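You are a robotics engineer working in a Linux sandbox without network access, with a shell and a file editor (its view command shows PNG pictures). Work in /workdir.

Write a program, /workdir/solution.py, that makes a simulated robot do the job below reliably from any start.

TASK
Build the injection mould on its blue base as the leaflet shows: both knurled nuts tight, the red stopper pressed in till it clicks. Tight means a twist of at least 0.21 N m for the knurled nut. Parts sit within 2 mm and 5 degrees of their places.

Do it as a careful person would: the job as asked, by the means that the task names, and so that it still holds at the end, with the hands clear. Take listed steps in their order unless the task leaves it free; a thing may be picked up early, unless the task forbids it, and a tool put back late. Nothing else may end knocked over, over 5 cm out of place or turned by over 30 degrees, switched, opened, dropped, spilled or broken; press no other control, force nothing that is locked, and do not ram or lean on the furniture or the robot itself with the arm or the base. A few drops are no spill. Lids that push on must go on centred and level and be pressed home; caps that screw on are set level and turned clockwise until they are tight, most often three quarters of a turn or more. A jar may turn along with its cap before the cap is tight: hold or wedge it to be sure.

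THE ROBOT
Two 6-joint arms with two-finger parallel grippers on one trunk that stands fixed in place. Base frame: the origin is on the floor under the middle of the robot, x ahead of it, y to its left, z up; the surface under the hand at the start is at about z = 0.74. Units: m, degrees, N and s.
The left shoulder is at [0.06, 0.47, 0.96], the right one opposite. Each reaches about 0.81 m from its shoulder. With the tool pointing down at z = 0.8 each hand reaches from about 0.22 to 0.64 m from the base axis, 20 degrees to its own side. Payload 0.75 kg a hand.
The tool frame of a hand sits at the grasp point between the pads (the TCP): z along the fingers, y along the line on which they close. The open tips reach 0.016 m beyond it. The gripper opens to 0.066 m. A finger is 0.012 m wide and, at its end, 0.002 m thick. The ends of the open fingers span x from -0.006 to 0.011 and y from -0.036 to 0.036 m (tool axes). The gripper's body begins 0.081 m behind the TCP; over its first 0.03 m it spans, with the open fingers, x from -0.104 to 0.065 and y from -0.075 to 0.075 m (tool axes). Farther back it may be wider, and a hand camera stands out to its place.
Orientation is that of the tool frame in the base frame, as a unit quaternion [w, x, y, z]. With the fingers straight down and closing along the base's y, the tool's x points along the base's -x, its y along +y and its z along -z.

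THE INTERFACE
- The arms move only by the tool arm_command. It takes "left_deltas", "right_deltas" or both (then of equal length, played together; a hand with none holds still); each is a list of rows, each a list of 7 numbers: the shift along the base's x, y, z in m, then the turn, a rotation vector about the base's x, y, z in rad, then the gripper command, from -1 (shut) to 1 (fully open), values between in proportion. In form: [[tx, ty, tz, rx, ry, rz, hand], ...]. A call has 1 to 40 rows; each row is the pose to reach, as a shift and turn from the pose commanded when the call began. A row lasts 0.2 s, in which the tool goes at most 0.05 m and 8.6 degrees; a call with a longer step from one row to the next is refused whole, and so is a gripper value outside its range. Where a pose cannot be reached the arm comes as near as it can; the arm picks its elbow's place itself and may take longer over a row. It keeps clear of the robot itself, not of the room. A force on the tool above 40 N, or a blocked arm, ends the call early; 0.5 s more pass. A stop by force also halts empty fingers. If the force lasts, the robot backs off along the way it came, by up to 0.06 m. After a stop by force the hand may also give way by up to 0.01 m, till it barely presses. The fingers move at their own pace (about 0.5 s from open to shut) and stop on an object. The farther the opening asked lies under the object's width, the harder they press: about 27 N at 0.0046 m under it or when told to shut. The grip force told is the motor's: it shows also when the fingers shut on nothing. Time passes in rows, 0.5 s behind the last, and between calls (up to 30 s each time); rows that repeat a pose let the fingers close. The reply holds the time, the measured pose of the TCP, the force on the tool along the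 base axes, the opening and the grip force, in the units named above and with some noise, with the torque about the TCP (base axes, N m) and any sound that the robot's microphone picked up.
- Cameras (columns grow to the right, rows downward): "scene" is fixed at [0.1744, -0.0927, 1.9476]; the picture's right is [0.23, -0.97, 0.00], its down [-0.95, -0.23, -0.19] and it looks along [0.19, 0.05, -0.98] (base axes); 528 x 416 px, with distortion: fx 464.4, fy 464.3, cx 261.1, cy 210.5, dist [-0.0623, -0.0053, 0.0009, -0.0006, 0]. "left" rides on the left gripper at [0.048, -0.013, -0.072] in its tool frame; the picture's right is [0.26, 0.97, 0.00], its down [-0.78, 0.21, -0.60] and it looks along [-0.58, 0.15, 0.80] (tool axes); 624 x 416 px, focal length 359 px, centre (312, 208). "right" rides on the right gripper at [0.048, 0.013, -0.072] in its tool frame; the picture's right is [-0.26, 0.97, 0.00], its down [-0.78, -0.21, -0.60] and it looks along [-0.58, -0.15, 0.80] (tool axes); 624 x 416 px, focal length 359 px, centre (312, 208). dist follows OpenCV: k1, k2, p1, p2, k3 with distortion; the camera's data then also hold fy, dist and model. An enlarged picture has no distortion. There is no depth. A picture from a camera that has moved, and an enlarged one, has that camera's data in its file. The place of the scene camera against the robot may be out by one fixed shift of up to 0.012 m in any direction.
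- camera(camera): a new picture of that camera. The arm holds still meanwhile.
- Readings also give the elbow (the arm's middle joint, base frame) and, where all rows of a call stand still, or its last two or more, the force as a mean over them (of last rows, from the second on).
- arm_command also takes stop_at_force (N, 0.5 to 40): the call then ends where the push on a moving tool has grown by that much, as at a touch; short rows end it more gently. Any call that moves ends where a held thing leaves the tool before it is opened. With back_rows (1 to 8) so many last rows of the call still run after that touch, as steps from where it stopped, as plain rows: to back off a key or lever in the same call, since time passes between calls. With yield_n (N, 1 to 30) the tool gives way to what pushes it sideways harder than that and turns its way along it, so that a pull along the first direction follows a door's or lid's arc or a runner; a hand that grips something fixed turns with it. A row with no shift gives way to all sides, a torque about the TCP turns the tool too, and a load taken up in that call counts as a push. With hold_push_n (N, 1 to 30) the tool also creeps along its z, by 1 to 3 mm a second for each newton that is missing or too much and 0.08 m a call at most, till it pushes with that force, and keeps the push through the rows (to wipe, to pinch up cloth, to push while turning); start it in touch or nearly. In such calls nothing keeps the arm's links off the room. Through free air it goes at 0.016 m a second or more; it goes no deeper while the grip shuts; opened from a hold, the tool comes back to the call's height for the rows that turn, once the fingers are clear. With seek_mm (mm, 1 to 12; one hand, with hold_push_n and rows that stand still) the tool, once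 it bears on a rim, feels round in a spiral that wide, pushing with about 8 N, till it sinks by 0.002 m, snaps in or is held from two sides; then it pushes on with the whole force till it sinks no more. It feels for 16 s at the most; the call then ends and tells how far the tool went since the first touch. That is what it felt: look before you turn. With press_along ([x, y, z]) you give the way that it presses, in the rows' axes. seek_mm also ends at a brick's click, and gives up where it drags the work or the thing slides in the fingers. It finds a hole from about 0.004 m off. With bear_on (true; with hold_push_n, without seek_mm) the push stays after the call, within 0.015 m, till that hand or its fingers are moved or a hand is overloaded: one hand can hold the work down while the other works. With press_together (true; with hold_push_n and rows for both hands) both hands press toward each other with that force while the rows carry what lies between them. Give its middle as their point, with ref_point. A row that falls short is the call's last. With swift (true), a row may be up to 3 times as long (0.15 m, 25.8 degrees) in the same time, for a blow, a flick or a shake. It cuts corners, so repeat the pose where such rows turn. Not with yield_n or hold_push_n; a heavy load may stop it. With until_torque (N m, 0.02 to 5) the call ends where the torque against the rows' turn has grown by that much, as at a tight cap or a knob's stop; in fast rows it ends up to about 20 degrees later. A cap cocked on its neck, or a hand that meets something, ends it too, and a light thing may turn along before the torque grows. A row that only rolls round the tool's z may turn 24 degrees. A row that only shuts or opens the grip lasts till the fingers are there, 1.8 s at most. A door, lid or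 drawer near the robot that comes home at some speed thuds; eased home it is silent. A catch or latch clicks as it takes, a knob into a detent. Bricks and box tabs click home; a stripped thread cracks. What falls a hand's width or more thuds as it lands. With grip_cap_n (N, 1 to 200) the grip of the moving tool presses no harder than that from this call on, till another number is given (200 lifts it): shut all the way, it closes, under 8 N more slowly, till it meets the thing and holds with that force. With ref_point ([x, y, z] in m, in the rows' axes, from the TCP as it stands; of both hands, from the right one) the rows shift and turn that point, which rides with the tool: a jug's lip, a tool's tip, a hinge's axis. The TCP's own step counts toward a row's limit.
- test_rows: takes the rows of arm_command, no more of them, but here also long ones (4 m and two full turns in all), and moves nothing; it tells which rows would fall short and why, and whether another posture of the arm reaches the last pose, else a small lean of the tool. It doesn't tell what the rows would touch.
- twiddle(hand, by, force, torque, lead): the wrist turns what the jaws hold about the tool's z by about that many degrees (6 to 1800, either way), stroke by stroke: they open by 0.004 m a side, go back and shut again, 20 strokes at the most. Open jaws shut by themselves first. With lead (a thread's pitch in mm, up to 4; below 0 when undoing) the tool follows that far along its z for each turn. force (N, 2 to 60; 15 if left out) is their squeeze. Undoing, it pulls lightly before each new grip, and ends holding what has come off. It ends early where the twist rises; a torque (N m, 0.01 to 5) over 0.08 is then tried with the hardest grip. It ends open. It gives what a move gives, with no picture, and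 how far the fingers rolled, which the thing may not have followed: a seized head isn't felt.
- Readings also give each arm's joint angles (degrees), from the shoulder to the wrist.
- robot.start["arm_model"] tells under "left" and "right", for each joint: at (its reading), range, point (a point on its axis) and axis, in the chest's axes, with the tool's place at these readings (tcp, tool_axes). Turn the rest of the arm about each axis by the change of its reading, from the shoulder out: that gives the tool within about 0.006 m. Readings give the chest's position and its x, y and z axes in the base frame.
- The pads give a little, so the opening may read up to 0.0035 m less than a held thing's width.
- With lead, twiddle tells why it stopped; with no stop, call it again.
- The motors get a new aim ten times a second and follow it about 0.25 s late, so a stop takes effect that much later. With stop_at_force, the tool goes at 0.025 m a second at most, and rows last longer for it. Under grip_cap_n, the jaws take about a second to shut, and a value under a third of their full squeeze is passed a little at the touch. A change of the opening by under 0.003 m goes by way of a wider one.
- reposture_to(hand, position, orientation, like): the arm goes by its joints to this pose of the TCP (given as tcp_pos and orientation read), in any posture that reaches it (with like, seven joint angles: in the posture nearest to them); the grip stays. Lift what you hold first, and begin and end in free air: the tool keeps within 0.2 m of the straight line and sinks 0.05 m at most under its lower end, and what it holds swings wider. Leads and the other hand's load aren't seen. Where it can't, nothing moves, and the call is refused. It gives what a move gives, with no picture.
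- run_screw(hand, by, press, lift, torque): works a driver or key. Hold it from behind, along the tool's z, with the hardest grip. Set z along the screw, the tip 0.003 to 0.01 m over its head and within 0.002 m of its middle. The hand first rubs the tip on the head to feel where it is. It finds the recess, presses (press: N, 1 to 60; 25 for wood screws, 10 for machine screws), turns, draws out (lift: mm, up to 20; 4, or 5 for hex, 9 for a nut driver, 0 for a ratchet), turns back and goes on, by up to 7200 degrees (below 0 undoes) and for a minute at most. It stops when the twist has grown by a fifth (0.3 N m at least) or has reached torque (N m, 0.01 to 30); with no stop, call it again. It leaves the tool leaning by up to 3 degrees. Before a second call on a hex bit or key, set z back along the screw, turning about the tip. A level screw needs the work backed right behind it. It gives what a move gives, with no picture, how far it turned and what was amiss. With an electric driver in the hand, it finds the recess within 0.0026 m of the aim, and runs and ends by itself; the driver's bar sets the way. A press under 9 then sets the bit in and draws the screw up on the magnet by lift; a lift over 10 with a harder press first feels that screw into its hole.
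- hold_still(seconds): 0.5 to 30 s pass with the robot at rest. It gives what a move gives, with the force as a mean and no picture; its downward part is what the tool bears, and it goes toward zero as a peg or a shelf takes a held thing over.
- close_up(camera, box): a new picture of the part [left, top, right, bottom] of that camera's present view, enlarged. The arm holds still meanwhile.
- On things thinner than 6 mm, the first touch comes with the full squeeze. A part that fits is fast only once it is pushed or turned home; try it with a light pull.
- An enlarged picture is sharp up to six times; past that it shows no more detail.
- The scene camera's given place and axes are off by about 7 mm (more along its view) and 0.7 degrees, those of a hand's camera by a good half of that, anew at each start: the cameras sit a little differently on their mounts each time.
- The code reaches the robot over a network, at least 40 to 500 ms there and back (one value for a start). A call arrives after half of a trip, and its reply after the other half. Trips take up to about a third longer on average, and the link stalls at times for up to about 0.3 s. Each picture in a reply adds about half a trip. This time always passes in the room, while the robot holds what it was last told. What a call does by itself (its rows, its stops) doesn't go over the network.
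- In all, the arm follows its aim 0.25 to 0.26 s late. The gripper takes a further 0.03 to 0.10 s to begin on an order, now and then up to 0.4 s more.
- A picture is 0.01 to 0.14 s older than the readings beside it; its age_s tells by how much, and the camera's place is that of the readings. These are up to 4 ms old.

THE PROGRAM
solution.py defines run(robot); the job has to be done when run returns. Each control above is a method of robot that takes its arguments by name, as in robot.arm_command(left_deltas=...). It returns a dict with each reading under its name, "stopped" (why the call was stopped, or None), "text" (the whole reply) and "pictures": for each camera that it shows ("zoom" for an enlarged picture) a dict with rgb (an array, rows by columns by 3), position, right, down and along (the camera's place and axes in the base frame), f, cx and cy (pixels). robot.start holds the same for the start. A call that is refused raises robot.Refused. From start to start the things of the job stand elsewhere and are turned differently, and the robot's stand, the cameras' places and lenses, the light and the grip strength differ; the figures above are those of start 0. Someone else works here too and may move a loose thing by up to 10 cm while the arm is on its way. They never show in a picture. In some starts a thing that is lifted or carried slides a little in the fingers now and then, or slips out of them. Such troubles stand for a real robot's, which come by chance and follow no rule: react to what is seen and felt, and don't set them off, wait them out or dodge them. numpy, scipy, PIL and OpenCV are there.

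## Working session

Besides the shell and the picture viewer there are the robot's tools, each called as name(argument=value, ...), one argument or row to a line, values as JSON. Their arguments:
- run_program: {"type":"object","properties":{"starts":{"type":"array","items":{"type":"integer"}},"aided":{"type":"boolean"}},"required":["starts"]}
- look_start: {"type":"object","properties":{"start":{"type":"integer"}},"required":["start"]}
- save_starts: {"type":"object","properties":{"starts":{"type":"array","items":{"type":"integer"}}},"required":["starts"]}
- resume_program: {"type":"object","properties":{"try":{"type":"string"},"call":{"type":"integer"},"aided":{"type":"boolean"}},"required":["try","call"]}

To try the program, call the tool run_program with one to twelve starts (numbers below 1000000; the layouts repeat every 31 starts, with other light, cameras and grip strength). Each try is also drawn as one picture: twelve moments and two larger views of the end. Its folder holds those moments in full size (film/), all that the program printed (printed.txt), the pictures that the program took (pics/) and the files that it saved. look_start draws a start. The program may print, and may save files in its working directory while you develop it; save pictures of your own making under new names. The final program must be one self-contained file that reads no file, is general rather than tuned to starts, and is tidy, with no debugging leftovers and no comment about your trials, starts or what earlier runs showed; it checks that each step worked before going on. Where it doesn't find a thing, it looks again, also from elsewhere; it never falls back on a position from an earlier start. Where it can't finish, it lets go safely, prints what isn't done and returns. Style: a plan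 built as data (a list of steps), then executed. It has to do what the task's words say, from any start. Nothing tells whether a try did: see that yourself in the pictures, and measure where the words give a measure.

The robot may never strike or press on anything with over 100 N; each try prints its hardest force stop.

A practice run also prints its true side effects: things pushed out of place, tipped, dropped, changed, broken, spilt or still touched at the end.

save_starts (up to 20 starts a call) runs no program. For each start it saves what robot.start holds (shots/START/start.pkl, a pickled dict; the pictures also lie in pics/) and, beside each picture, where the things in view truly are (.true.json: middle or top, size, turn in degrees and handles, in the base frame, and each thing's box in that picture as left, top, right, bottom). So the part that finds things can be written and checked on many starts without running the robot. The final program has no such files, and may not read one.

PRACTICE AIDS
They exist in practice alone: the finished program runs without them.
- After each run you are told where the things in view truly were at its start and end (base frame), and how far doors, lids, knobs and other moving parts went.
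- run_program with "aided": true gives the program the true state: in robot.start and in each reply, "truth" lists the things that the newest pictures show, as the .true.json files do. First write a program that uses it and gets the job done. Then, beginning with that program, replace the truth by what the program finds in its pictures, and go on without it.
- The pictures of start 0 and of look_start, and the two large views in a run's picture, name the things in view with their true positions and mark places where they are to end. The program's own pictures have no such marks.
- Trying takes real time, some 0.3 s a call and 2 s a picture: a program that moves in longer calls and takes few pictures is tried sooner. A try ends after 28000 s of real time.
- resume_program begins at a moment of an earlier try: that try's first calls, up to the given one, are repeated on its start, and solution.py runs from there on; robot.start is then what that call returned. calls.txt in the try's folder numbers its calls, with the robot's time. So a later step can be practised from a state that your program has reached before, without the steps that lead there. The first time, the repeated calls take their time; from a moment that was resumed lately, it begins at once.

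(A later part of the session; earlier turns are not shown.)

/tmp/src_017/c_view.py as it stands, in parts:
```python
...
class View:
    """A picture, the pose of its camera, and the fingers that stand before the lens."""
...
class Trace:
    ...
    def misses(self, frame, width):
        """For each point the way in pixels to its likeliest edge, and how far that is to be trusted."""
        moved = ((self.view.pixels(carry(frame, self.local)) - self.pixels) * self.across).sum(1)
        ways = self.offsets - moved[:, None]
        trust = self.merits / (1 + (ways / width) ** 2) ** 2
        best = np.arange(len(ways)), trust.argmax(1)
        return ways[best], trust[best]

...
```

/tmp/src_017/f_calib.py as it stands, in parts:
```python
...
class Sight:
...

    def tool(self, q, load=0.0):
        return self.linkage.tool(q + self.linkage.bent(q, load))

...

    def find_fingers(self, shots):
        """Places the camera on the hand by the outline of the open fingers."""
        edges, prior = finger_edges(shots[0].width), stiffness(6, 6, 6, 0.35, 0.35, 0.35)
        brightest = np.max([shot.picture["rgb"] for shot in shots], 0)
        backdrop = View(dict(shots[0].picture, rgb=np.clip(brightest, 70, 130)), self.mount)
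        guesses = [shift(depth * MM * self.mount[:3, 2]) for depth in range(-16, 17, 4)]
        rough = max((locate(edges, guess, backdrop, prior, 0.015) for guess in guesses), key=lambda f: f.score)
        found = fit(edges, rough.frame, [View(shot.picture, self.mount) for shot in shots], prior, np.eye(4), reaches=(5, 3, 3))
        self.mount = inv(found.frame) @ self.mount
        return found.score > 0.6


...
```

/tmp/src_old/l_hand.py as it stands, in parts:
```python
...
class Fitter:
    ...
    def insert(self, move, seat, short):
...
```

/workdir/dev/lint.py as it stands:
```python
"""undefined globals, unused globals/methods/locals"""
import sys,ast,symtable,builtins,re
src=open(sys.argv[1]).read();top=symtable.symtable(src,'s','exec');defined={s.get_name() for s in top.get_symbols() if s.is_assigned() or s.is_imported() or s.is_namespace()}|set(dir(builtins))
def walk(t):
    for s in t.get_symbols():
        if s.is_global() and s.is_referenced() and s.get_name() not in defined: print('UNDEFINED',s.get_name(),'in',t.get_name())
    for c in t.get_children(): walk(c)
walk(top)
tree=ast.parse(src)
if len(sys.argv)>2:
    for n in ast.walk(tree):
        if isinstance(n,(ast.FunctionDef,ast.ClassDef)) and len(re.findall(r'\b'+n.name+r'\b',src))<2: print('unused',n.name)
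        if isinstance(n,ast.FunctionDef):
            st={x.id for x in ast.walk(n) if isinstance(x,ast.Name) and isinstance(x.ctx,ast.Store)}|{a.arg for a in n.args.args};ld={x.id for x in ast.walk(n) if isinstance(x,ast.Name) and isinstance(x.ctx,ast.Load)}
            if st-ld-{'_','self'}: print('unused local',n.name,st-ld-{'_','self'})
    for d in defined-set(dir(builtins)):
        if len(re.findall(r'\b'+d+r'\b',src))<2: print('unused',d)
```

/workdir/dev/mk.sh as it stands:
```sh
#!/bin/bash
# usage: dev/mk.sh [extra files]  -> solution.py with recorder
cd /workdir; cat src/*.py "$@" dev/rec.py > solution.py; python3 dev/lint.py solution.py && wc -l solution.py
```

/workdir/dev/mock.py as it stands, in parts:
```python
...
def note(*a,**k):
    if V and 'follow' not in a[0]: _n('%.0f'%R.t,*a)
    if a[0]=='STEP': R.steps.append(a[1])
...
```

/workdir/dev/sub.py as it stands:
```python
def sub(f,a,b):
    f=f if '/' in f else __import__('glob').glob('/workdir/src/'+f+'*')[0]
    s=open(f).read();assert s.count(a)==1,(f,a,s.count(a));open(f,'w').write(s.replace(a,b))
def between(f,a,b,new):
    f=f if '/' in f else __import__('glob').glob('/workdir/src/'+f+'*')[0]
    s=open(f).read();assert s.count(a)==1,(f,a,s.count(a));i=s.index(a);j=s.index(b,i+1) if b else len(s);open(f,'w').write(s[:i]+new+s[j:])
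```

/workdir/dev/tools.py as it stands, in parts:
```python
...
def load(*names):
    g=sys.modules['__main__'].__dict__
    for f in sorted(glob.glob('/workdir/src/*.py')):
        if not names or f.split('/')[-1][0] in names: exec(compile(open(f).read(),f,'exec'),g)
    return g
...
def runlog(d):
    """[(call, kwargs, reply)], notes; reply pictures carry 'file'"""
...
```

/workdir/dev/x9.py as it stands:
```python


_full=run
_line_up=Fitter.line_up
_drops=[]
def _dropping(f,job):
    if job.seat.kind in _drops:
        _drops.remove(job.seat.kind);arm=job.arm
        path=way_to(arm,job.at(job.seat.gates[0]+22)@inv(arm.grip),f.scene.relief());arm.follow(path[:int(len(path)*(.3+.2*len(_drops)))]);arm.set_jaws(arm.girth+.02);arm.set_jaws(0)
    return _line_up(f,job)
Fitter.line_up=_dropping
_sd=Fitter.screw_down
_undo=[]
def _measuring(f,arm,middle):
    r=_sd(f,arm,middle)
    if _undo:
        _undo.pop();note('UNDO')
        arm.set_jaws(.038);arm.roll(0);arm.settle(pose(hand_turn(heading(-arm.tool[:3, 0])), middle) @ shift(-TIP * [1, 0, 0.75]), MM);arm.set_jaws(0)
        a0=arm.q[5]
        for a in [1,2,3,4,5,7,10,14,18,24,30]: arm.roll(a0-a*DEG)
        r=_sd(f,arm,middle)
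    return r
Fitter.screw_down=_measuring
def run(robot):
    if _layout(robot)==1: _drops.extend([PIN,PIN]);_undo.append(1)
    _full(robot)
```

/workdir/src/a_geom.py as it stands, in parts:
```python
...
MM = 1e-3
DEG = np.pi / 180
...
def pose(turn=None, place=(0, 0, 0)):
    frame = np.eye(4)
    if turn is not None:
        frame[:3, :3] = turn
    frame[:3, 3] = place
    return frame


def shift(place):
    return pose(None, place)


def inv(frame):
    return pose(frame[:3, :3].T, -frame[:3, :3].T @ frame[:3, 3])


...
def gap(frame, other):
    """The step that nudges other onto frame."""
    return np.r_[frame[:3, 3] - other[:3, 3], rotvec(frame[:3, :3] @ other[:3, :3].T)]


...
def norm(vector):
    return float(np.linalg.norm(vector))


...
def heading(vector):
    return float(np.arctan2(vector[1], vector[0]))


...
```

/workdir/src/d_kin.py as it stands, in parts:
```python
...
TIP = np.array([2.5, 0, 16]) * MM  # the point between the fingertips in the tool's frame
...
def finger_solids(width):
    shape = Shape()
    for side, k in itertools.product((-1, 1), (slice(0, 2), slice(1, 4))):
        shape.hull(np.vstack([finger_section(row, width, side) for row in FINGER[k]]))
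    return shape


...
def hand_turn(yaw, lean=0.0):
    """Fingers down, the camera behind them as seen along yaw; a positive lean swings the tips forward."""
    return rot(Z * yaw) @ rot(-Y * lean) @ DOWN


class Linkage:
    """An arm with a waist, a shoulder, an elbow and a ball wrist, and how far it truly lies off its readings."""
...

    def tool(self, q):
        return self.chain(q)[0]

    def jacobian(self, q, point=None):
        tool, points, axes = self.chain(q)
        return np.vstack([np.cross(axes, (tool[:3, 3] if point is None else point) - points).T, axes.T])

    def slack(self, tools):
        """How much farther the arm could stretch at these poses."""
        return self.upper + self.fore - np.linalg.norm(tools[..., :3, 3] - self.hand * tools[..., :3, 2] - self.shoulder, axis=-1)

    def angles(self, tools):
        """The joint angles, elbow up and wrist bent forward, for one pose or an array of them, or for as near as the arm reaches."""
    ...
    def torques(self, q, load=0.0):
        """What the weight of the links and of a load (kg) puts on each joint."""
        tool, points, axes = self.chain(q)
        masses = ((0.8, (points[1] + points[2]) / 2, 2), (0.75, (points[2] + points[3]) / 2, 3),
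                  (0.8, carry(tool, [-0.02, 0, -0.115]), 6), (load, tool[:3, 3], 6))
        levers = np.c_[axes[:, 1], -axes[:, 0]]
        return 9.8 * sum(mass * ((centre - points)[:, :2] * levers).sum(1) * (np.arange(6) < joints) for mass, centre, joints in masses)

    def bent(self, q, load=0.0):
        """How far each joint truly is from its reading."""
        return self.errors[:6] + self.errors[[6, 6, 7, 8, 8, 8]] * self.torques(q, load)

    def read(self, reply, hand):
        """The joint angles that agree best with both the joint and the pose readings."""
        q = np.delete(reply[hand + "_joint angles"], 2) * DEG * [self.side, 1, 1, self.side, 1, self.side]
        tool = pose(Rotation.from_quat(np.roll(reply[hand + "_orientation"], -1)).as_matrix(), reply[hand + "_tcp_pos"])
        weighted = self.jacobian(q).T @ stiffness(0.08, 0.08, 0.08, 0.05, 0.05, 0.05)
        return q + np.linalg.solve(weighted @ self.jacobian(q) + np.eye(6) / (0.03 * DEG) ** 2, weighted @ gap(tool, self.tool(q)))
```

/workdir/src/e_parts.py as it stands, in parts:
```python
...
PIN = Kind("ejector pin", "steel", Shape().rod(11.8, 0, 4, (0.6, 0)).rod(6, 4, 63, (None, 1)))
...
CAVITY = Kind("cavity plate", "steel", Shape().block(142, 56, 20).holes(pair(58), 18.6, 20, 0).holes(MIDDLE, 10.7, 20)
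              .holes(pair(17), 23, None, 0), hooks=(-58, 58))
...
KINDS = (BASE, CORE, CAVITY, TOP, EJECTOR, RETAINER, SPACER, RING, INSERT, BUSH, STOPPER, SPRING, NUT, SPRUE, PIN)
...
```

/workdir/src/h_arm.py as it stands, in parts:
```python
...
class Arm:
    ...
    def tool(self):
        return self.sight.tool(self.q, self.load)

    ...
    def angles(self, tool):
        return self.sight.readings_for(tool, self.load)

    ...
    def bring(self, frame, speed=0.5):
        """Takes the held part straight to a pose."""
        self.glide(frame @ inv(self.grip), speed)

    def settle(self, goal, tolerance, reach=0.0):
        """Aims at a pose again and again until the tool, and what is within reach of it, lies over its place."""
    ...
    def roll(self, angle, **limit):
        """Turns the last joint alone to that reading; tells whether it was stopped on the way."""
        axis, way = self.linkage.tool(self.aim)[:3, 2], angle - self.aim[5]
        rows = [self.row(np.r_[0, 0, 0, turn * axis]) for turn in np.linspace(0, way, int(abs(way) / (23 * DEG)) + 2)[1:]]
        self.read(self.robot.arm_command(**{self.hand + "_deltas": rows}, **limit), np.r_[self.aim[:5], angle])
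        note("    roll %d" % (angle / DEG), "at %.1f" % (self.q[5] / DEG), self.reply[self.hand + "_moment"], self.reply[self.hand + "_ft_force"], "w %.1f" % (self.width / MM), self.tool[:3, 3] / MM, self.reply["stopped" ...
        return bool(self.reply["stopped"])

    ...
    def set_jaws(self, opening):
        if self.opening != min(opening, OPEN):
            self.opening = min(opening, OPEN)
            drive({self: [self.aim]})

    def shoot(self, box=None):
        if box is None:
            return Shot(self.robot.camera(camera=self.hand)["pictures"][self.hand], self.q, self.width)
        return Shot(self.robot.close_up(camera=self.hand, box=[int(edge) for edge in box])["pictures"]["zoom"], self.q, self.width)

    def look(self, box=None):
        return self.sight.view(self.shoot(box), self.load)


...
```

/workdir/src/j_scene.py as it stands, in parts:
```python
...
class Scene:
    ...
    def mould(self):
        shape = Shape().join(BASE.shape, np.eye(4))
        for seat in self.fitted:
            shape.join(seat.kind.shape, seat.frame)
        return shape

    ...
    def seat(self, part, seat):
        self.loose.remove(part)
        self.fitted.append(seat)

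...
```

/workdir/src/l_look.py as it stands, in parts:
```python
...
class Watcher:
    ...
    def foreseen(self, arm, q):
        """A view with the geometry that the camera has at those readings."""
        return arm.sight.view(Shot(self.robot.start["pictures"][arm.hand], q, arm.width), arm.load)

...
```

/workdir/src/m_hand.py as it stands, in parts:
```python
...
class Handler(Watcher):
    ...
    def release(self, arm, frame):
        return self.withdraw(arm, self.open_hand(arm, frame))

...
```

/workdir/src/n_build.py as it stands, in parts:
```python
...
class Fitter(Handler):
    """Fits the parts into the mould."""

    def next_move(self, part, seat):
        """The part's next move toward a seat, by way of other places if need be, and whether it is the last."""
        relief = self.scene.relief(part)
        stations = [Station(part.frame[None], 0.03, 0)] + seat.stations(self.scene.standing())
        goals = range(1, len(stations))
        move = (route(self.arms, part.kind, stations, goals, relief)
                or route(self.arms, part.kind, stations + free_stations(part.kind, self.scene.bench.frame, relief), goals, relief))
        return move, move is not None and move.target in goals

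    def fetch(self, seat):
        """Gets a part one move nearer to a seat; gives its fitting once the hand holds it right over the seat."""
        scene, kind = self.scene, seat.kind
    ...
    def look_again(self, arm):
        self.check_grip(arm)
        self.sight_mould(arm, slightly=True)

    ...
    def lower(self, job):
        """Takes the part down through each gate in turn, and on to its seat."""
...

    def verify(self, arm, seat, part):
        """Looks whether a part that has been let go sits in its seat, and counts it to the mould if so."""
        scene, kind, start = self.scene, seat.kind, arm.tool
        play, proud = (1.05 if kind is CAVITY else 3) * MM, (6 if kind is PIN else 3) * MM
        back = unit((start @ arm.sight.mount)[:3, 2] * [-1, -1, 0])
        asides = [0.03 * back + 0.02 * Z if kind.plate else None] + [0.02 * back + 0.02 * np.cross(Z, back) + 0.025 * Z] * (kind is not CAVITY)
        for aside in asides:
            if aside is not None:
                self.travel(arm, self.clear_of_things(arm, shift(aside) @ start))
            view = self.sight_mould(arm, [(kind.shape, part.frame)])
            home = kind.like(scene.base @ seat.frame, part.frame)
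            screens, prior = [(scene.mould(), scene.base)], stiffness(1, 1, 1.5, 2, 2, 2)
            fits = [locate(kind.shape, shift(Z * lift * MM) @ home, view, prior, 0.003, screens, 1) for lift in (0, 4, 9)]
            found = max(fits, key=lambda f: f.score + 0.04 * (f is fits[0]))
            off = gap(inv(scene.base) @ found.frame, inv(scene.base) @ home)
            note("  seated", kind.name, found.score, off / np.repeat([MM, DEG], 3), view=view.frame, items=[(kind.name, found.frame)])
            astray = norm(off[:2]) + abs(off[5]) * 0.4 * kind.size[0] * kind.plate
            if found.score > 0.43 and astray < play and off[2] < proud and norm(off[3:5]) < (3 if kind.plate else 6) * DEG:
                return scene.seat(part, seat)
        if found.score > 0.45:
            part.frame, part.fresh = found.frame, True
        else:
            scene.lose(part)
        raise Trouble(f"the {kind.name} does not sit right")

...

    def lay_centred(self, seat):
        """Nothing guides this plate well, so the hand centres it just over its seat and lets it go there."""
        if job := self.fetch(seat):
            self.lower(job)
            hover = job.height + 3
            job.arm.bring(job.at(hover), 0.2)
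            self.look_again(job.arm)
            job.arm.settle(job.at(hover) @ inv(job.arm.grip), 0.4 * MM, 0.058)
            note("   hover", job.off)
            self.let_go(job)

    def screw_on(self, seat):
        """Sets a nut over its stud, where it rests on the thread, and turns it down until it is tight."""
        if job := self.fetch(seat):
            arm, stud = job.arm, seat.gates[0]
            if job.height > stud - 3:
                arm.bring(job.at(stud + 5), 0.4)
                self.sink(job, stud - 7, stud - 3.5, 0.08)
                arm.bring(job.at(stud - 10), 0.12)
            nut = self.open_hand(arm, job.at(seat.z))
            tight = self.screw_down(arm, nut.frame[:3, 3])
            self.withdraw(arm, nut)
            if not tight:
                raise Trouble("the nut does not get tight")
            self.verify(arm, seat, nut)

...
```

```bash
cd /workdir; cat src/i_plan.py; cat dev/truth.py; grep calibration runs/024_start*/notes.txt | cut -c1-300
```

```text
# ---------------------------------------------------------------- planning grasps and ways

PLAY = 10 * MM     # how much wider than a part the fingers open for it
REGRASP = 2.5      # the cost of putting a part down and taking it up again
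NEVER = 1e3        # the cost of what cannot be done

Grasps = namedtuple("Grasps", "poses girths costs")
Station = namedtuple("Station", "frames rise cost lean", defaults=[62 * DEG])  # equal poses of a part, how far it must rise from there
Move = namedtuple("Move", "arm girth pick target frame")  # the tool's pose at the pick; the next station, and the part's pose there


def box_skin(ranges, step):
    grid = np.stack(np.meshgrid(*[np.linspace(a, b, int((b - a) / step) + 2) for a, b in ranges]), -1).reshape(-1, len(ranges))
    return grid[np.isclose(grid[:, :, None], ranges).any((1, 2))]


@functools.lru_cache(None)
def body_points(side):
    """Points on the gripper behind its fingers: rail, camera and its stalk, motor, bracket and wrist."""
    camera = side * 14.5 + np.array([-13, 13])
    boxes = (((-24, 18), (-77, 77), (-100, -72)), ((40, 66), camera, (-93, -67)), ((18, 40), camera / 2, (-95, -76)),
             ((-42, 15), (-25, 25), (-140, -87)), ((-125, -60), (-35, 35), (-150, -97)), ((-60, 35), (-40, 40), (-230, -140)))
    return np.vstack([box_skin(box, 10 if box[2][1] > -90 else 14) for box in boxes]) * MM


@functools.lru_cache(None)
def finger_points(girth):
    """Points on the space that the fingers sweep as they close on a part."""
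    sections, points = np.vstack([FINGER, (-75, -22, 18, 8, 30)])[::-1], []
    for z in (*range(16, -10, -3), *range(-12, -75, -7)):
        back, front, inner, outer = (np.interp(z, sections[:, 0], column) for column in sections.T[1:])
        ring = box_skin(((back, front), (girth / 2 / MM + inner + 1, (girth + PLAY) / 2 / MM + outer)), 6)
        points += [np.c_[ring * [1, side], np.full(len(ring), z)] for side in (-1, 1)]
    return np.vstack(points) * MM


def grasp(point, lean, behind=4 * MM, pad=TIP[0]):
    """The tool's pose with the point between its pads, that far behind their tips."""
    return pose(hand_turn(0, lean), point) @ shift((-pad, 0, behind - TIP[2]))


@functools.lru_cache(None)
def grasps_of(kind):
    """The ways to hold a part across its y axis, a spacer block across its x axis too, and a short round part by its ends."""
    bottom, top = kind.shape.rods[-1][3:] if kind.round else np.array([-0.5, 0.5]) * kind.size[2]
    sides = [(0, 2 * kind.shape.rods[-1][2] if kind.round else kind.size[1])] + [(90, kind.size[0])] * (kind is SPACER)
    leans = np.arange(-45, 46, 5) if kind.plate else np.arange(-180, 180, 5)
    depths = [(depth, behind) for depth, behind in ((3, 2), (3.5, 3.5), (5.5, 4), (8, 2), (8, 6), (10, 4), (11, 6.5), (20, 4))
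              if depth * MM < (0.4 if kind is STOPPER else 0.56) * (top - bottom)]
    depths += list(itertools.product((12, 22, 32), (-1, 0.2, 1.5))) * (kind is PIN)
    enough = 3.5 if kind.round and kind is not PIN else 2  # how far the tips should pass the point that they hold
    asides = (0, -8, 8, -16, 16, -22, 22) if kind.plate else (0,)
    found = []
    for (turn, girth), lean, (depth, behind), aside in itertools.product(sides, leans, depths, asides):
        point = (aside * MM, 0, top - depth * MM if abs(lean) <= 90 else bottom + depth * MM)
        found.append((pose(rot(Z * turn * DEG)) @ grasp(point, lean * DEG, behind * MM, 0 if kind is NUT else TIP[0]), round(girth, 4),
                      8 / (depth + behind) + 0.4 * max(0, enough - behind) + abs(aside) * (0.01 + 0.15 * kind.mass) + 0.3 * (girth > 0.03)))
    if kind.round and 0.015 < kind.size[2] < 0.04:
        found.append((pose(rot(X * 90 * DEG)) @ grasp(0 * X, 0, 3 * MM), round(kind.size[2], 4), 1.5))
    return Grasps(*map(np.array, zip(*found)))


def tool_costs(arm, tools, girths, rise, relief=None, most=62 * DEG):
    """How awkward each of these poses of the tool is for the arm, and, given the relief, how tight."""
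    linkage = arm.linkage
    q = linkage.angles(tools) - linkage.errors[:6]
    slack = np.minimum(linkage.slack(tools), linkage.slack(shift(Z * rise) @ tools))
    lean, skewed = np.arccos(np.clip(-tools[..., 2, 2], -1, 1)), np.abs(tools[..., 2, 1])
    spare = np.minimum(q - linkage.limits[:, 0], linkage.limits[:, 1] - q)
    possible = (spare > np.array([8, 1, 8, 70, 8, 10]) * DEG).all(-1) & (q[..., 4] > 14 * DEG)
    possible &= (slack > 0.006) & (lean < most) & (skewed < 0.5)
    cramped = 0.012 / np.maximum(linkage.slack(tools), 0.006) + 4 * np.maximum(30 * DEG - q[..., 4], 0) + 15 * np.maximum(4 * DEG - spare[..., 1], 0)
    spurned = sum(np.exp(10 * ((tools * other)[..., :3, :3].sum((-1, -2)) - 3))
                  * (np.linalg.norm((tools - other)[..., :3, 3] * [1, 1, 0.3], axis=-1) < 0.03) for other in arm.spurned)
    costs = np.where(possible, 0.6 * lean + 3 * skewed + cramped + spurned + 0.12 * np.abs(q[..., 5]), NEVER)
    for girth in np.unique(girths) if relief else ():
        chosen = possible & (girths == girth)
        for points, margin, least, cost in ((finger_points(girth), 1.5, 0.7 * MM, NEVER), (body_points(linkage.side), 4, 3 * MM, NEVER),
                                            (finger_points(girth), 6, 0, 0.6), (body_points(linkage.side), 12, 8 * MM, 0.5)):
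            costs[chosen] += cost * (relief.clearance(tools[chosen], points, margin) < least)
            chosen &= costs < NEVER
    return costs


def route(arms, kind, stations, goals, relief):
    """The first move on the cheapest way of a part from the first station to one of the goals, or None."""
    grasps = grasps_of(kind)

    def rate(station, relief=None):
        tools = (station.frames[:, None] @ kind.spins).reshape(-1, 1, 4, 4) @ grasps.poses
        return tools, np.array([tool_costs(arm, tools, grasps.girths, station.rise, relief, station.lean) for arm in arms]) + (grasps.costs + station.cost) / 2

    checked = {0: rate(stations[0], relief)}
    costs = np.array([(checked.get(k) or rate(station))[1].min(1).ravel() for k, station in enumerate(stations)])
    while True:
        totals, ways, options = np.r_[0, np.full(len(stations) - 1, NEVER)], [[0]] * len(stations), []
        for _ in range(4):
            taken = totals[:, None] + costs
            brought = taken.min(0) + costs + REGRASP
            totals, ways = brought.min(1), [ways[before] + [k] for k, before in enumerate(taken.argmin(0)[brought.argmin(1)])]
            options += [(totals[goal], ways[goal]) for goal in goals]
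        total, way = min(options, default=(NEVER, []))
        if total >= NEVER:
            return None
        if all(k in checked for k in way):
            arm, index = divmod((costs[0] + costs[way[1]]).argmin(), len(grasps.costs))
            pick, place = (tools[own[arm, :, index].argmin(), index] for tools, own in (checked[0], checked[way[1]]))
            note("  route", kind.name, way, total, arms[arm].hand, "lean %d %d" % tuple(angle_between(t[:3, 2], -Z) / DEG for t in (pick, place)), "slack %d %d" % tuple(arms[arm].linkage.slack(t) / MM for t in (pick, place)), "roll %d %d" % tuple(arms[arm].angles(t)[5] / DEG for t in (pick, place)), "tip", carry(grasps.poses[index], [0.0025, 0, 0.016]) / MM, "checked", len(checked), len(stations))
            return Move(arms[arm], grasps.girths[index], pick, way[1], place @ inv(pick) @ stations[0].frames[0])
        for k in set(way) - set(checked):
            checked[k] = rate(stations[k], relief)
            costs[k] = checked[k][1].min(1).ravel()


def cheapest_pose(arm, stations, relief):
    """The best pose at one of the stations for the part as the arm holds it now, or None."""
    options = [(NEVER, None)]
    for station in stations:
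        frames = (station.frames[:, None, None] @ arm.held.flips[:, None] @ arm.held.spins).reshape(-1, 4, 4)
        costs = tool_costs(arm, shift(3 * MM * Z) @ frames @ inv(arm.grip), arm.girth, station.rise, relief, station.lean + 3 * DEG)
        options.append((costs.min() + station.cost, frames[costs.argmin()]))
    return min(options, key=lambda option: option[0])[1]


def dragged(frame, point, step, count):
    """The poses of a plate as a point of it is drawn on by so many equal steps."""
    frames = [frame]
    for _ in range(count):
        lever = frames[-1][:3, :3] @ point * [1, 1, 0]
        frames.append(shift(step) @ about(carry(frames[-1], point), np.cross(lever, step) / (0.039 ** 2 + lever @ lever)) @ frames[-1])
    return np.array(frames)


def drag_for(arms, kind, frame, bench, relief):
    """How shut fingers in a hole can draw a plate to where it can be grasped: the arm, its two poses, and the plate's new pose."""
    grasps = grasps_of(kind)
    handy = grasps.poses[grasps.costs < grasps.costs.min() + 0.4]

    def ease(frame, relief=None):
        tools = (frame @ kind.spins[:, None] @ handy).reshape(-1, 4, 4)
        return min(tool_costs(arm, tools, grasps.girths[0], 0.03, relief, 22 * DEG).min() for arm in arms)

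    options, floor = [], TABLE + (10 if frame[2, 3] - kind.size[2] / 2 > TABLE + 2 * MM else 2) * MM
    for x, way in itertools.product(kind.hooks, spokes(24)):
        hole = np.array([x * MM, 0, np.sign(frame[2, 2]) * (kind.size[2] / 2 - 6 * MM)])
        frames = dragged(frame, hole, 0.01 * way, 12)
        fouled = [np.sum(relief.under(carry(end, kind.points), 5) > floor) for end in frames]
        for count, end in enumerate(frames[1:], 1):
            if fouled[count] > 0.9 * fouled[count - 1] or not on_table(carry(inv(bench), end[:3, 3]), 0.022):
                break
            uneven = np.ptp(relief.under(end[:3, 3] + 0.015 * spokes(8))) > MM or relief.under(end[:3, 3]) != relief.under(frame[:3, 3])
            flat = kind.resting(level(end)[:3, :3], np.r_[end[:2, 3], relief.under(end[:3, 3])])
            options.append((ease(flat) + 0.03 * count + uneven + 0.01 * fouled[count], flat, carry(frame, hole), carry(end, hole) + 0.006 * way))
    turns = np.array([pose(hand_turn(yaw * DEG, lean * DEG)) for yaw in range(0, 360, 15) for lean in range(0, 41, 5)]) @ shift(-TIP)
    drags = [(NEVER, None)]
    for cost, end, *places in sorted(options, key=lambda option: option[0])[:40]:
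        cost += ease(end, relief) - ease(end)
        for arm in arms:
            costs = sum(tool_costs(arm, shift(place) @ turns, 0.0, 0.02, relief) for place in places) / 2
            drags.append((cost + costs.min(), (arm, *(shift(place) @ turns[costs.argmin()] for place in places), end)))
    note("  drag", len(options), min(drag[0] for drag in drags))
    return min(drags, key=lambda drag: drag[0])[1]


def pillar_hold(arm, base, site, relief):
    """The tool's pose against the base for drawing it by the pillar on the arm's own side, or None."""
    outward = np.sign(-arm.linkage.side * base[1, 0])
    holds = np.array([pose(rot(Z * (heading(-outward * X) + yaw * DEG)), 0.058 * outward * X) @ grasp(z * Z, lean * DEG, 8 * MM)
                      for yaw in range(-70, 71, 10) for lean in range(25, 61, 5) for z in (-0.01, 0.005, 0.02, 0.035)])
    costs = tool_costs(arm, base @ holds, PILLAR + 6 * MM, 0.03, relief) + tool_costs(arm, site @ holds, PILLAR, 0.03) + 20 * holds[:, 2, 3]
    note("  hold", costs.min(), holds[costs.argmin()][:3, 2:].T.ravel())
    return holds[costs.argmin()] if costs.min() < NEVER / 2 else None


def free_stations(kind, bench, relief):
    """Places where the part could rest on the table or a tray, near either arm and between them."""
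    places = np.stack(np.mgrid[0.24:0.66:0.015, -0.56:0.62:0.015, 0:1], -1).reshape(-1, 3)
    places[:, 2] = relief.under(places)
    places = places[(relief.under(places, 12) < TABLE + 0.01) & on_table(carry(inv(bench), places), 0.02 + kind.size.max() / 2)]
    crowded = sum(relief.under(places[:, None] + radius * spokes(16), 12).max(1) > TABLE + 0.06 for radius in (0.03, 0.05, 0.07))
    stations = []
    for turn in itertools.chain(*lies(kind)):
        footprint = places[:, None] + box_skin([(-size / 2 - 0.004, size / 2 + 0.004) for size in kind.size], 0.012) @ turn.T
        lowest = relief.under(footprint).min(1) + MM
        costs = NEVER * (relief.under(footprint, 8).max(1) > lowest) + 0.7 * (relief.under(footprint, 24).max(1) > TABLE + 0.01) + 0.2 * crowded
        unsteady = kind in (SPRUE, STOPPER) and turn[2, 2] > 0.5
        for anchor in [(x, side * y) for x, y in ((0.42, 0.27), (0.36, 0.1), (0.46, 0.11), (0.42, 0.04)) for side in (-1, 1)]:
            best = (costs + 8 * np.linalg.norm((places[:, :2] - anchor) * [0.6, 1], axis=1)).argmin()
            if costs[best] < NEVER:
                stations.append(Station(kind.resting(turn, places[best])[None], 0.03, costs[best] + 1.5 * unsteady))
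                costs[best] = NEVER
    return stations


def way_to(arm, goal, relief):
    """The rows that take the tool up, across just clear of all that is in the way, and down to the goal."""
    points = np.vstack([body_points(arm.linkage.side), finger_points(round(arm.width, 3)), finger_points(round(arm.opening, 3)), arm.cargo])
    shares = np.linspace(0, 1, 41)
    direct = np.array([arm.sight.tool(q, arm.load) for q in arm.q + shares[:, None] * (arm.angles(goal) - arm.q)])
    inward = (arm.linkage.shoulder - direct[:, :3, 3]) * [1, 1, 0] * np.minimum(4 * np.minimum(shares, 1 - shares), 1)[:, None]
    options = []
    for detour in (0, 0.08, 0.16, 0.28):
        tools = direct.copy()
        tools[:, :3, 3] += detour * inward
        need = np.maximum(0.018 - relief.clearance(tools, points, 18), 0)
        lift = np.minimum(np.maximum.accumulate(need), np.maximum.accumulate(need[::-1])[::-1])
        passed = np.r_[0, np.cumsum([norm(gap(a, b) * [1, 1, 0, 0.3, 0.3, 0.3]) for a, b in zip(tools[1:], tools)])]
        lift = (lift - 0.6 * np.maximum(np.abs(passed - passed[:, None]) - 0.02, 0)).max(1)
        tools[:, 2, 3] += lift
        options.append((lift.max() + 0.25 * detour, tools))
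    tools = min(options, key=lambda option: option[0])[1]
    legs = [(arm.line(arm.tool, tools[0]), 0.7), ([arm.angles(tool) for tool in tools], 1.0), (arm.line(tools[-1], goal), 0.6)]
    return [q for leg, speed in legs if np.ptp(leg, axis=0).max() > 0.2 * DEG for q in arm.timed(leg, speed)] or [arm.angles(goal)]
"""truth.py RUN_START NAME [from to]: true places of a thing, with noted fits"""
import sys;sys.path.insert(0,'dev')
from tools import *
load()
log,notes=runlog(sys.argv[1].replace('_','_start'));last=None;name=sys.argv[2];a,b=map(int,(sys.argv[3:]+[0,9999][len(sys.argv)-3:]))
for c,(n,kw,r) in enumerate(log):
    if isinstance(r,str) or not r.get('pictures') or not a<=c<=b: continue
    p=[(list(map(int,(np.array(t['centre'])/MM).round())),t['yaw'],t['tilt']) for t in r.get('truth',[]) if name in t['name']]
    if p and p!=last: print(c,*p);last=p
    for cc,pp,t,k in notes:
        if cc==c and name in t and k.get('items'): print('   fit',c,t.split()[0],(k['items'][-1][1][:3,3]/MM).round(1))
runs/024_start1/notes.txt:  69.1 c40 p18 calibration [-17.76 -18.57   0.91  -0.46   0.68  -0.12] [ 0.14 -0.32 -0.59  1.77  1.86 -1.43  0.02  0.33  0.02] [ 2.6   0.79  0.39 -4.78 -0.37 -0.87  0.   -0.45  0.09] [3. 1. 1. 2. 2. 2. 2. 2. 3. 2. 2. 2. 1. 1. 2. 1. 3. 2. 3. 2.]
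runs/024_start40/notes.txt:  74.4 c40 p18 calibration [ 36.25 -28.97  -0.52  -0.56  -0.42   0.12] [-0.03  0.96 -1.23 -1.01 -0.17 -0.29 -0.06  0.09  0.23] [-1.1   0.85 -0.63  1.32  1.83  0.78 -0.08 -0.01  0.26] [3. 1. 1. 2. 3. 3. 2. 1. 3. 2. 2. 2. 4. 1. 1. 2. 2. 2. 2. 3. 1.]
runs/024_start51/notes.txt:  69.4 c40 p18 calibration [ 37.45 -77.38  -0.28  -0.09   0.07   0.06] [ 0.28  0.19 -0.9  -1.33 -1.25  0.73 -0.02  0.24  0.21] [-0.78  0.42 -0.81  1.23  0.26  4.34 -0.02  0.11  0.03] [1. 2. 1. 2. 2. 1. 1. 2. 1. 1. 2. 1. 1. 5. 3. 2. 2. 2. 2. 3. 2.]
runs/024_start52/notes.txt:  65.2 c40 p18 calibration [-62.26  26.29  -0.24  -0.17  -0.64   0.09] [-0.59  0.39 -0.25  1.58 -0.96 -4.1  -0.03 -0.01  0.12] [-1.53  0.79 -1.11  3.97  0.83  2.66 -0.05  0.07 -0.06] [1. 2. 2. 1. 2. 2. 2. 2. 3. 3. 3. 3. 1. 1. 3. 1. 1. 3. 2. 2. 2.]
```

```bash
cd /workdir; cat dev/rec.py; sed -n 1,200p dev/tools.py | grep -n "def " ; ls runs | tr '\n' ' '
```

```text
import pickle as _pickle, time as _time, traceback as _tb
class _Rec:
    def __init__(s,robot):
        s._r=robot;s.start=robot.start;s.Refused=robot.Refused;s.log=[('start',{},s._strip(robot.start))];s.t=0
    def _strip(s,r):
        r={k:v for k,v in r.items()}
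        r['pictures']={c:{k:v for k,v in p.items() if k!='rgb'} for c,p in r.get('pictures',{}).items()};return r
    def __getattr__(s,n):
        def f(**kw):
            try: r=getattr(s._r,n)(**kw)
            except s._r.Refused as e:
                s.log.append((n,kw,str(e)));raise
            s.log.append((n,kw,s._strip(r)));s.t=r.get('time_s',s.t)
            if r.get('pictures'): _S['pics']+=1
            if r.get('truth'): _S['truth']=r['truth']
            return r
        return f
_S={'pics':0,'notes':[],'lines':[]}
def note(*a,**kw):
    txt=' '.join(np.array2string(x,precision=2,suppress_small=True,max_line_width=300) if isinstance(x,np.ndarray) else '%.2f'%x if isinstance(x,float) else str(x) for x in a)
    r=_S.get('rec')
    _S['lines'].append('%6.1f c%d p%d %s'%(r.t,len(r.log)-1,_S['pics'],txt) if r else txt)
    if _S.get('echo'): print(_S['lines'][-1])
    if kw: _S['notes'].append((len(r.log)-1 if r else 0,_S['pics'],txt,kw))
_run=run
def run(robot):
    r=_S['rec']=_Rec(robot);t=_time.time();c=_time.process_time()
    try: _run(r)
    except Exception: print(_tb.format_exc()[-900:]);note(_tb.format_exc())
    finally:
        note('real %.0f s cpu %.0f s'%(_time.time()-t,_time.process_time()-c))
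        _pickle.dump((r.log,_S['notes']),open('log.pkl','wb'));open('notes.txt','w').write('\n'.join(_S['lines'])+'\n')
def _dump(f):
    s=f.scene;P=lambda L:[(p.kind.name,p.frame,p.fresh) for p in L]
    if s is None: return None
    T=_S.get('truth') or [];b=[t for t in T if t['name']=='mould base']
    if len(s.fitted)>_S.get('n',0):
        for t in T:
            if b and t['name']==list(s.fitted)[-1].kind.name and norm(np.subtract(t['centre'],b[0]['centre'])[:2])<.1: note('  TRUE',t['name'],(np.subtract(t['centre'],b[0]['centre'])@s.standing()[:3,:3])[:2]/MM,(np.array(t['foot_top_z'])-.74)/MM,t['tilt'],t['yaw']-b[0]['yaw'])
    _S['n']=len(s.fitted)
    return _pickle.dumps(dict(arms=[(a.linkage.errors,a.sight.mount,a.sight.backdrop[0],a.adrift,a.opening,a.aim,a.q,a.width) for a in f.arms],bench=(s.bench.frame,s.bench.trays.hulls,s.bench.trays.rods,s.bench.pins),leaflet=s.fixtures[1][1],base=s.base,placed=s.placed,fitted=[(k.kind.name,k.x) for k in s.fitted],loose=P(s.loose),missing=P(s.missing)))
def _seats(): return [s.act.keywords['seat'] for s in PLAN if hasattr(s.act,'keywords')]
2:def load(*names):
9:def draw(view,items,scale=1,im=None):
16:def show(ims,cols=3,scale=1,out='/tmp/m.png'):
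19:def truth(s):
21:def pic(run,n,dark=True):
28:def measure(build,par,obs,sig=1.5,reaches=(12,8,6,4,3,3,2),pri=(20,20,20,8,8,8)):
51:def runlog(d):
62:def rgb(p):
64:def note(*a,**kw): print(*[np.round(x,2) if isinstance(x,(np.ndarray,float)) else x for x in a])
65:def survey(d,n=None):
69:def calibrated(s,run='010'):
82:def truths(log,b=None,s=None):
94:def offset(s):
99:def scene_of(s):
111:def plot(sets,title='',xl=None,yl=None,size=(400,300)):
121:def noted(run,word=''):
140:def topmap(sc,marks=(),k=900):
149:def replay(run):
003_start0 004_start0 005_start0 005_start4 005_start8 006_start0 007_start12 008_start0 008_start1 008_start17 009_start1 010_start0 010_start1 010_start10 010_start11 010_start2 010_start3 010_start4 010_start5 010_start6 010_start7 010_start8 010_start9 011_start12 011_start13 011_start14 011_start15 011_start16 011_start17 011_start18 011_start19 011_start20 011_start21 011_start22 011_start23 012_start1 013_start1 014_start14 014_start22 015_start1 015_start12 015_start14 015_start22 016_start14 016_start22 016_start3 016_start9 017_start1 017_start12 017_start14 017_start22 018_start14 019_start14 020_start14 021_start0 021_start1 021_start21 021_start4 022_start0 022_start1 022_start21 022_start4 023_start1 023_start21 024_start1 024_start40 024_start51 024_start52 
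```

```bash
cd /workdir; cat > dev/loadfit.py <<'E'
import sys,pickle,glob;sys.path.insert(0,'dev')
from tools import *
load()
rows=[];gives=[]
for d in sorted(glob.glob('runs/01[5-7]_*')+glob.glob('runs/02[1-9]_*')):
    try: log,notes=runlog(d[5:])
    except Exception as e: continue
    st=[n[3]['state'] for n in notes if n[3].get('state')]
    if not st or 'arm_model' not in log[0][2]: continue
    S=pickle.loads(st[-1]);L={}
    for h,a in zip(('left','right'),S['arms']):
        L[h]=Linkage(log[0][2]['arm_model'][h],log[0][2]['chest position']);L[h].errors=a[0]
        if len(a[0])!=9: L=None;break
        gives.append(a[0][6:]/DEG)
    if not L: continue
    def at(c):
        h=log[c][1]['camera'];r=[r for n,k,r in log[:c] if not isinstance(r,str) and h+'_tcp_pos' in r][-1];return h,L[h].read(r,h)
    def tru(c,name,p):
        T=[np.array(t['centre']) for t in log[c][2].get('truth',[]) if t['name']==name]
        return min(T,key=lambda t:norm(t-p)) if T else None
    K={k.name:k for k in KINDS};last=None
    for c,p,t,kw in notes:
        w=t.split()
        if w[0]=='STEP': last=None
        if w[0]=='grip' and last is None:
            name,f=kw['items'][0];x=tru(c,name,f[:3,3])
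            if x is not None and K[name].mass>.1 and x[2]>.8+.04*(name not in('ejector plate',)): last=(name,c,f[:3,3],x)
        if w[0]=='seated' and last and kw['items'][0][0]==last[0]:
            name,f=kw['items'][0];x=tru(c,name,f[:3,3]);h,q=at(last[1]);l=L[h]
            if x is None or at(c)[0]!=h: continue
            tau=l.torques(q,K[name].mass)-l.torques(q);J=l.jacobian(q,last[2])[:3]
            A=np.array([J[:,k]@tau[k] for k in ([0,1],[2],[3,4,5])]).T*DEG/MM
            e=((last[2]-last[3])-(f[:3,3]-x))/MM
            rows.append((A,e,e-A@(l.errors[6:]/DEG)));print(d[5:],h,name,e.round(1),rows[-1][2].round(1));last=None
A=np.vstack([r[0] for r in rows]);y=-np.concatenate([r[2] for r in rows])
print('with own',np.sqrt(np.mean([r[1]**2 for r in rows],0)),'none',np.sqrt(np.mean([r[2]**2 for r in rows],0)),np.mean([r[2] for r in rows],0))
g=np.linalg.lstsq(A,y,rcond=None)[0];print(g,np.sqrt(np.mean((y-A@g).reshape(-1,3)**2,0)),np.sqrt(np.diag(np.linalg.inv(A.T@A))))
print(np.mean(gives,0),np.std(gives,0))
E
OMP_NUM_THREADS=1 python3 dev/loadfit.py | tail -60
```

```text
017_start22 left spacer block [-0.7  1.7 -2. ] [-0.4  1.1 -1.4]
017_start22 left ejector plate [-0.8 -0.1 -0.4] [-0.6 -0.5 -0.1]
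017_start22 left retainer plate [-1.2 -0.4 -1. ] [-1.  -0.8 -0.7]
017_start22 left core plate [-1.6  1.6 -0.9] [-0.7  0.5  0.5]
017_start22 right cavity plate [2.  2.2 2.6] [ 0.9  0.8 -0. ]
017_start22 right top plate [1.8 0.3 2.9] [ 0.9 -0.6  1.1]
022_start0 left spacer block [ 0.3  0.3 -0.1] [ 0.2  0.5 -0. ]
022_start0 left spacer block [ 1.   0.8 -0.6] [ 0.9  1.  -0.6]
022_start0 right ejector plate [ 0.8 -0.4  0.7] [ 0.5 -1.   0.5]
022_start0 left retainer plate [ 0.3  0.1 -0.6] [ 0.3  0.2 -0.6]
022_start0 left core plate [ 0.2 -0.1 -1.1] [-0.1  0.3 -1.1]
022_start0 right cavity plate [ 2.   0.2 -0.3] [ 0.7 -1.4 -1.3]
022_start0 right top plate [ 0.2 -0.5  0.6] [-0.6 -1.4 -0. ]
022_start1 left spacer block [-0.6 -0.2 -2.1] [-0.2 -0.9 -0.9]
022_start1 right spacer block [1.5 0.5 1.3] [ 0.9 -0.5 -0.2]
022_start1 left ejector plate [-0.1 -0.5 -0.4] [ 0.2 -1.1  0.2]
022_start21 left spacer block [-0.3 -0.1  0.2] [-0.3 -0.  -0.2]
022_start21 left spacer block [-1.  -0.2 -0.2] [-1.  -0.1 -0.4]
022_start21 left ejector plate [-0.9 -0.9  0.2] [-0.9 -0.8  0.1]
022_start21 left retainer plate [-0.3 -0.4 -0.3] [-0.3 -0.4 -0.5]
022_start21 left core plate [-0.3 -0.4  0.4] [-0.5 -0.2 -0.2]
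022_start21 right cavity plate [-0.8 -2.1 -0.7] [-0.5 -1.5 -0.4]
022_start21 right top plate [-0.5 -0.8  0.4] [-0.2 -0.2  0.7]
022_start4 right spacer block [-2.5 -0.7 -0.8] [-2.3 -0.6 -0.8]
022_start4 left spacer block [ 0.9 -0.9  0. ] [ 1.1 -1.   0.8]
022_start4 right ejector plate [-0.6 -0.9  0.3] [-0.5 -0.8  0.2]
022_start4 right retainer plate [ 0.7 -0.2  0. ] [ 0.8 -0.2 -0.1]
022_start4 left core plate [ 0.5  0.1 -2.6] [ 0.8 -0.1 -0.6]
022_start4 right cavity plate [-0.8 -0.8  0.3] [-0.4 -0.5 -0.1]
022_start4 right top plate [ 0.5 -0.5  1. ] [ 0.8 -0.3  0.8]
024_start1 right spacer block [1.3 1.3 1.3] [0.7 0.5 0.2]
024_start1 left spacer block [-1.7  0.5 -1.4] [-1.3 -0.2 -0.5]
024_start1 left ejector plate [-0.9 -1.1 -0.8] [-0.7 -1.6 -0.3]
024_start1 left retainer plate [-0.7 -0.1 -1.4] [-0.4 -0.6 -0.9]
024_start1 left core plate [-1.4  2.3 -2.6] [-0.2  1.  -0.3]
024_start1 right cavity plate [0.8 1.8 2.4] [-0.3 -0.4 -0.2]
024_start40 left spacer block [-0.  -0.2 -0.9] [ 0.1 -0.4 -1.1]
024_start40 left spacer block [ 0.5 -0.3 -0.9] [ 0.6 -0.5 -0.9]
024_start40 left ejector plate [-0.4 -0.8  0.6] [-0.4 -0.8  0.4]
024_start40 left retainer plate [-0.9 -0.  -1.2] [-0.9 -0.1 -1.4]
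024_start40 left core plate [0.5 0.6 0.7] [0.8 0.3 0.2]
024_start40 right cavity plate [-0.5 -0.6  2.3] [-0.6 -0.8  0.5]
024_start40 right top plate [-0.   0.4  1.2] [-0.1  0.3 -0. ]
024_start51 right spacer block [ 0.3  0.6 -0.6] [ 0.5  0.7 -0.3]
024_start51 left spacer block [ 0.7  1.2 -1.3] [ 1.2  0.6 -0.6]
024_start51 right ejector plate [-0.4  0.   1.1] [-0.3  0.2  1.2]
024_start51 right retainer plate [ 0.3 -0.7 -1.1] [ 0.4 -0.6 -1.1]
024_start51 left core plate [-0.5  0.8 -1.8] [ 0.3 -0.2 -0.2]
024_start51 right cavity plate [-0.1 -1.  -1. ] [ 0.3 -0.6 -0.6]
024_start51 right top plate [-0.5 -1.3 -0.4] [-0.1 -1.  -0.1]
024_start52 left spacer block [-0.5 -0.5 -0.6] [-0.5 -0.5 -0.8]
024_start52 left spacer block [ 0.3  0.  -0.2] [ 0.3  0.  -0.4]
024_start52 left ejector plate [-0.9  0.1  0.1] [-0.9  0.2 -0.1]
024_start52 left retainer plate [ 0.3 -1.7 -0.6] [ 0.3 -1.7 -0.6]
024_start52 left core plate [-0.1 -0.1  0.9] [-0.1 -0.   0.6]
024_start52 right cavity plate [ 0.9 -1.   1.2] [ 0.9 -0.9  0.5]
024_start52 right top plate [-0.5 -0.7  0.7] [-0.4 -0.6  0.4]
with own [0.873 0.813 1.092] none [0.685 0.73  0.657] [ 0.065 -0.313 -0.13 ]
[-0.01   0.007 -0.203] [0.684 0.732 0.645] [0.017 0.042 0.382]
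[-0.01  -0.003  0.067] [0.035 0.238 0.129]
```

```bash
cd /workdir; cat > /tmp/e.py <<'E'
import sys;sys.path.insert(0,'dev')
from sub import *
sub('d_','''    def bent(self, q, load=0.0):
        """How far each joint truly is from its reading."""
        return self.errors[:6] + self.errors[[6, 6, 7, 8, 8, 8]] * self.torques(q, load)''','''    def bent(self, q):
        """How far each joint truly is from its reading."""
        return self.errors[:6] + self.errors[[6, 6, 7, 8, 8, 8]] * self.torques(q)''')
between('f_','    def tool(self, q, load=0.0):','    def find_fingers','''    def tool(self, q):
        return self.linkage.tool(q + self.linkage.bent(q))

    def readings_for(self, tool):
        true = self.linkage.angles(tool)
        return true - self.linkage.bent(true - self.linkage.errors[:6])

    def view(self, shot):
        return View(shot.picture, self.tool(shot.q) @ self.mount, finger_solids(shot.width), self.mount, self.backdrop)

''')
sub('h_','self.sight.tool(self.q, self.load)','self.sight.tool(self.q)')
sub('h_','self.sight.readings_for(tool, self.load)','self.sight.readings_for(tool)')
sub('h_','self.sight.view(self.shoot(box), self.load)','self.sight.view(self.shoot(box))')
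sub('i_','arm.sight.tool(q, arm.load)','arm.sight.tool(q)')
sub('l_','q, arm.width), arm.load)','q, arm.width))')
sub('n_','''    """Fits the parts into the mould."""
''','''    """Fits the parts into the mould."""

    def __init__(self, robot):
        super().__init__(robot)
        self.misses = []  # how far off its aim the cavity plate came to lie, time after time (mm)
''')
sub('n_','''    def verify(self, arm, seat, part):
        """Looks whether a part that has been let go sits in its seat, and counts it to the mould if so."""
        scene, kind, start = self.scene, seat.kind, arm.tool
        play, proud = (1.05 if kind is CAVITY else 3) * MM, (6 if kind is PIN else 3) * MM
''','''    def verify(self, arm, seat, part, play=3 * MM):
        """Looks whether a part that has been let go sits in its seat, and counts it to the mould if so."""
        scene, kind, start = self.scene, seat.kind, arm.tool
        proud = (6 if kind is PIN else 3) * MM
''')
between('n_','    def lay_centred','    def screw_on','''    def lay_centred(self, seat):
        """Nothing guides this plate well, so the hand centres it just over its seat, allowing for earlier misses, and lets it go there."""
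        if job := self.fetch(seat):
            self.lower(job)
            arm, hover, trim = job.arm, job.height + 3, -sum(self.misses, 0 * X) / (len(self.misses) + 1.5)
            arm.bring(job.at(hover), 0.2)
            self.look_again(arm)
            arm.settle(job.at(hover, trim) @ inv(arm.grip), 0.4 * MM, 0.058)
            note("   hover", job.off, trim)
            plate = self.release(arm, job.at(seat.z, trim))
            try:
                self.verify(arm, seat, plate, (1.05 + 0.08 * len(self.misses)) * MM)
            except Trouble:
                self.misses.append(np.clip(gap(plate.frame, job.at(seat.z, trim))[:3] / MM, -3, 3) * [1, 1, 0])
                raise

''')
E
python3 /tmp/e.py; grep -n "load" src/*.py | grep -v "note(" ; grep -n "load" dev/mock.py dev/tools.py | head; sed -n 1,12p src/f_calib.py >/dev/null; python3 dev/resume.py 024_1 368; dev/mk.sh /tmp/state.py dev/lay.py dev/x9.py; cat dev/lay.py | cut -c1-300
```

```text
src/d_kin.py:91:    def torques(self, q, load=0.0):
src/d_kin.py:92:        """What the weight of the links and of a load (kg) puts on each joint."""
src/d_kin.py:95:                  (0.8, carry(tool, [-0.02, 0, -0.115]), 6), (load, tool[:3, 3], 6))
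src/h_arm.py:37:    def load(self):
src/h_arm.py:81:            torques = self.linkage.torques(q, self.load) - self.BORNE * self.linkage.torques(q)
dev/mock.py:5:load()
dev/mock.py:35:        tq=L.torques(aim,a.load)-Arm.BORNE*L.torques(aim);eq=aim+tq/Arm.SPRINGS;fr=Arm.FRICTION+Arm.BINDING*abs(tq)
dev/mock.py:52:                s.w[h]=want if want>.001 else s.g[h];tool=a.sight.tool(s.q[h],a.load)
dev/mock.py:104:        for n,fr,m in pickle.load(open(f'/workdir/runs/{run_}_start{s}/found.pkl','rb')):
dev/tools.py:2:def load(*names):
dev/tools.py:20:    return json.load(open(f'/workdir/shots/{s%31}/pics/000_scene.true.json'))['things']
dev/tools.py:24:    c=json.load(open(f[:-3]+'json'));c['rgb']=cv2.imread(f)[...,::-1];v=g['View'](c)
dev/tools.py:54:    log,notes=pickle.load(open(d+'/log.pkl','rb'))
dev/tools.py:76:    b,c,fr=pickle.load(open(f,'rb'))
dev/tools.py:106:    for n,f,m in pickle.load(open(f'/workdir/runs/{run}_start{s}/found.pkl','rb')):
state at call 368 STEP lay the cavity plate on the core plate 1
2402 solution.py


_L={0: [[[0.519, -0.026]], [[0.59, 0.198]]], 1: [[[0.518, -0.015]], [[0.595, 0.2]]], 2: [[[0.566, -0.035]], [[0.624, 0.171]]], 3: [[[0.514, -0.025]], [[0.595, 0.2]]], 4: [[[0.538, -0.133]], [[0.645, 0.1]]], 5: [[[0.484, -0.08]], [[0.595, 0.15]]], 6: [[[0.501, -0.068]], [[0.595, 0.15]]], 7: [[[0.526,
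def _layout(robot):
    T=robot.start['truth']
    return min(_L,key=lambda s:sum(norm(np.subtract(t['centre'][:2],c[0])) for n,c in zip(('mould base','core plate'),_L[s]) for t in T if t['name']==n and c)+.01*(not all(_L[s])))
def _try(f,act,n=5):
    for _ in range(n):
        try:
            r=act()
            if r: return r
        except Trouble as t:
            note('TROUBLE',str(t));attempt(Fitter.recover,f)
    raise Trouble('gave up')
```

```bash
cd /workdir; sed -i 's/a.sight.tool(s.q\[h\],a.load)/a.sight.tool(s.q[h])/' dev/mock.py; cat > dev/x10.py <<'E'


_sd=Fitter.screw_down
_undo=[1,1]
def _measuring(f,arm,middle):
    r=_sd(f,arm,middle)
    if _undo:
        _undo.pop();note('UNDO')
        arm.set_jaws(.038);arm.roll(0);arm.settle(pose(hand_turn(heading(-arm.tool[:3, 0])), middle) @ shift(-TIP * [1, 0, 0.75]), MM);arm.set_jaws(0)
        a0=arm.q[5]
        for a in [1,2,3,4,5,7,10,14,18,24,30]: arm.roll(a0-a*DEG)
        note('REDO')
        r=_sd(f,arm,middle)
    return r
Fitter.screw_down=_measuring
E
dev/mk.sh /tmp/state.py dev/x10.py
```

```text
2377 solution.py
```

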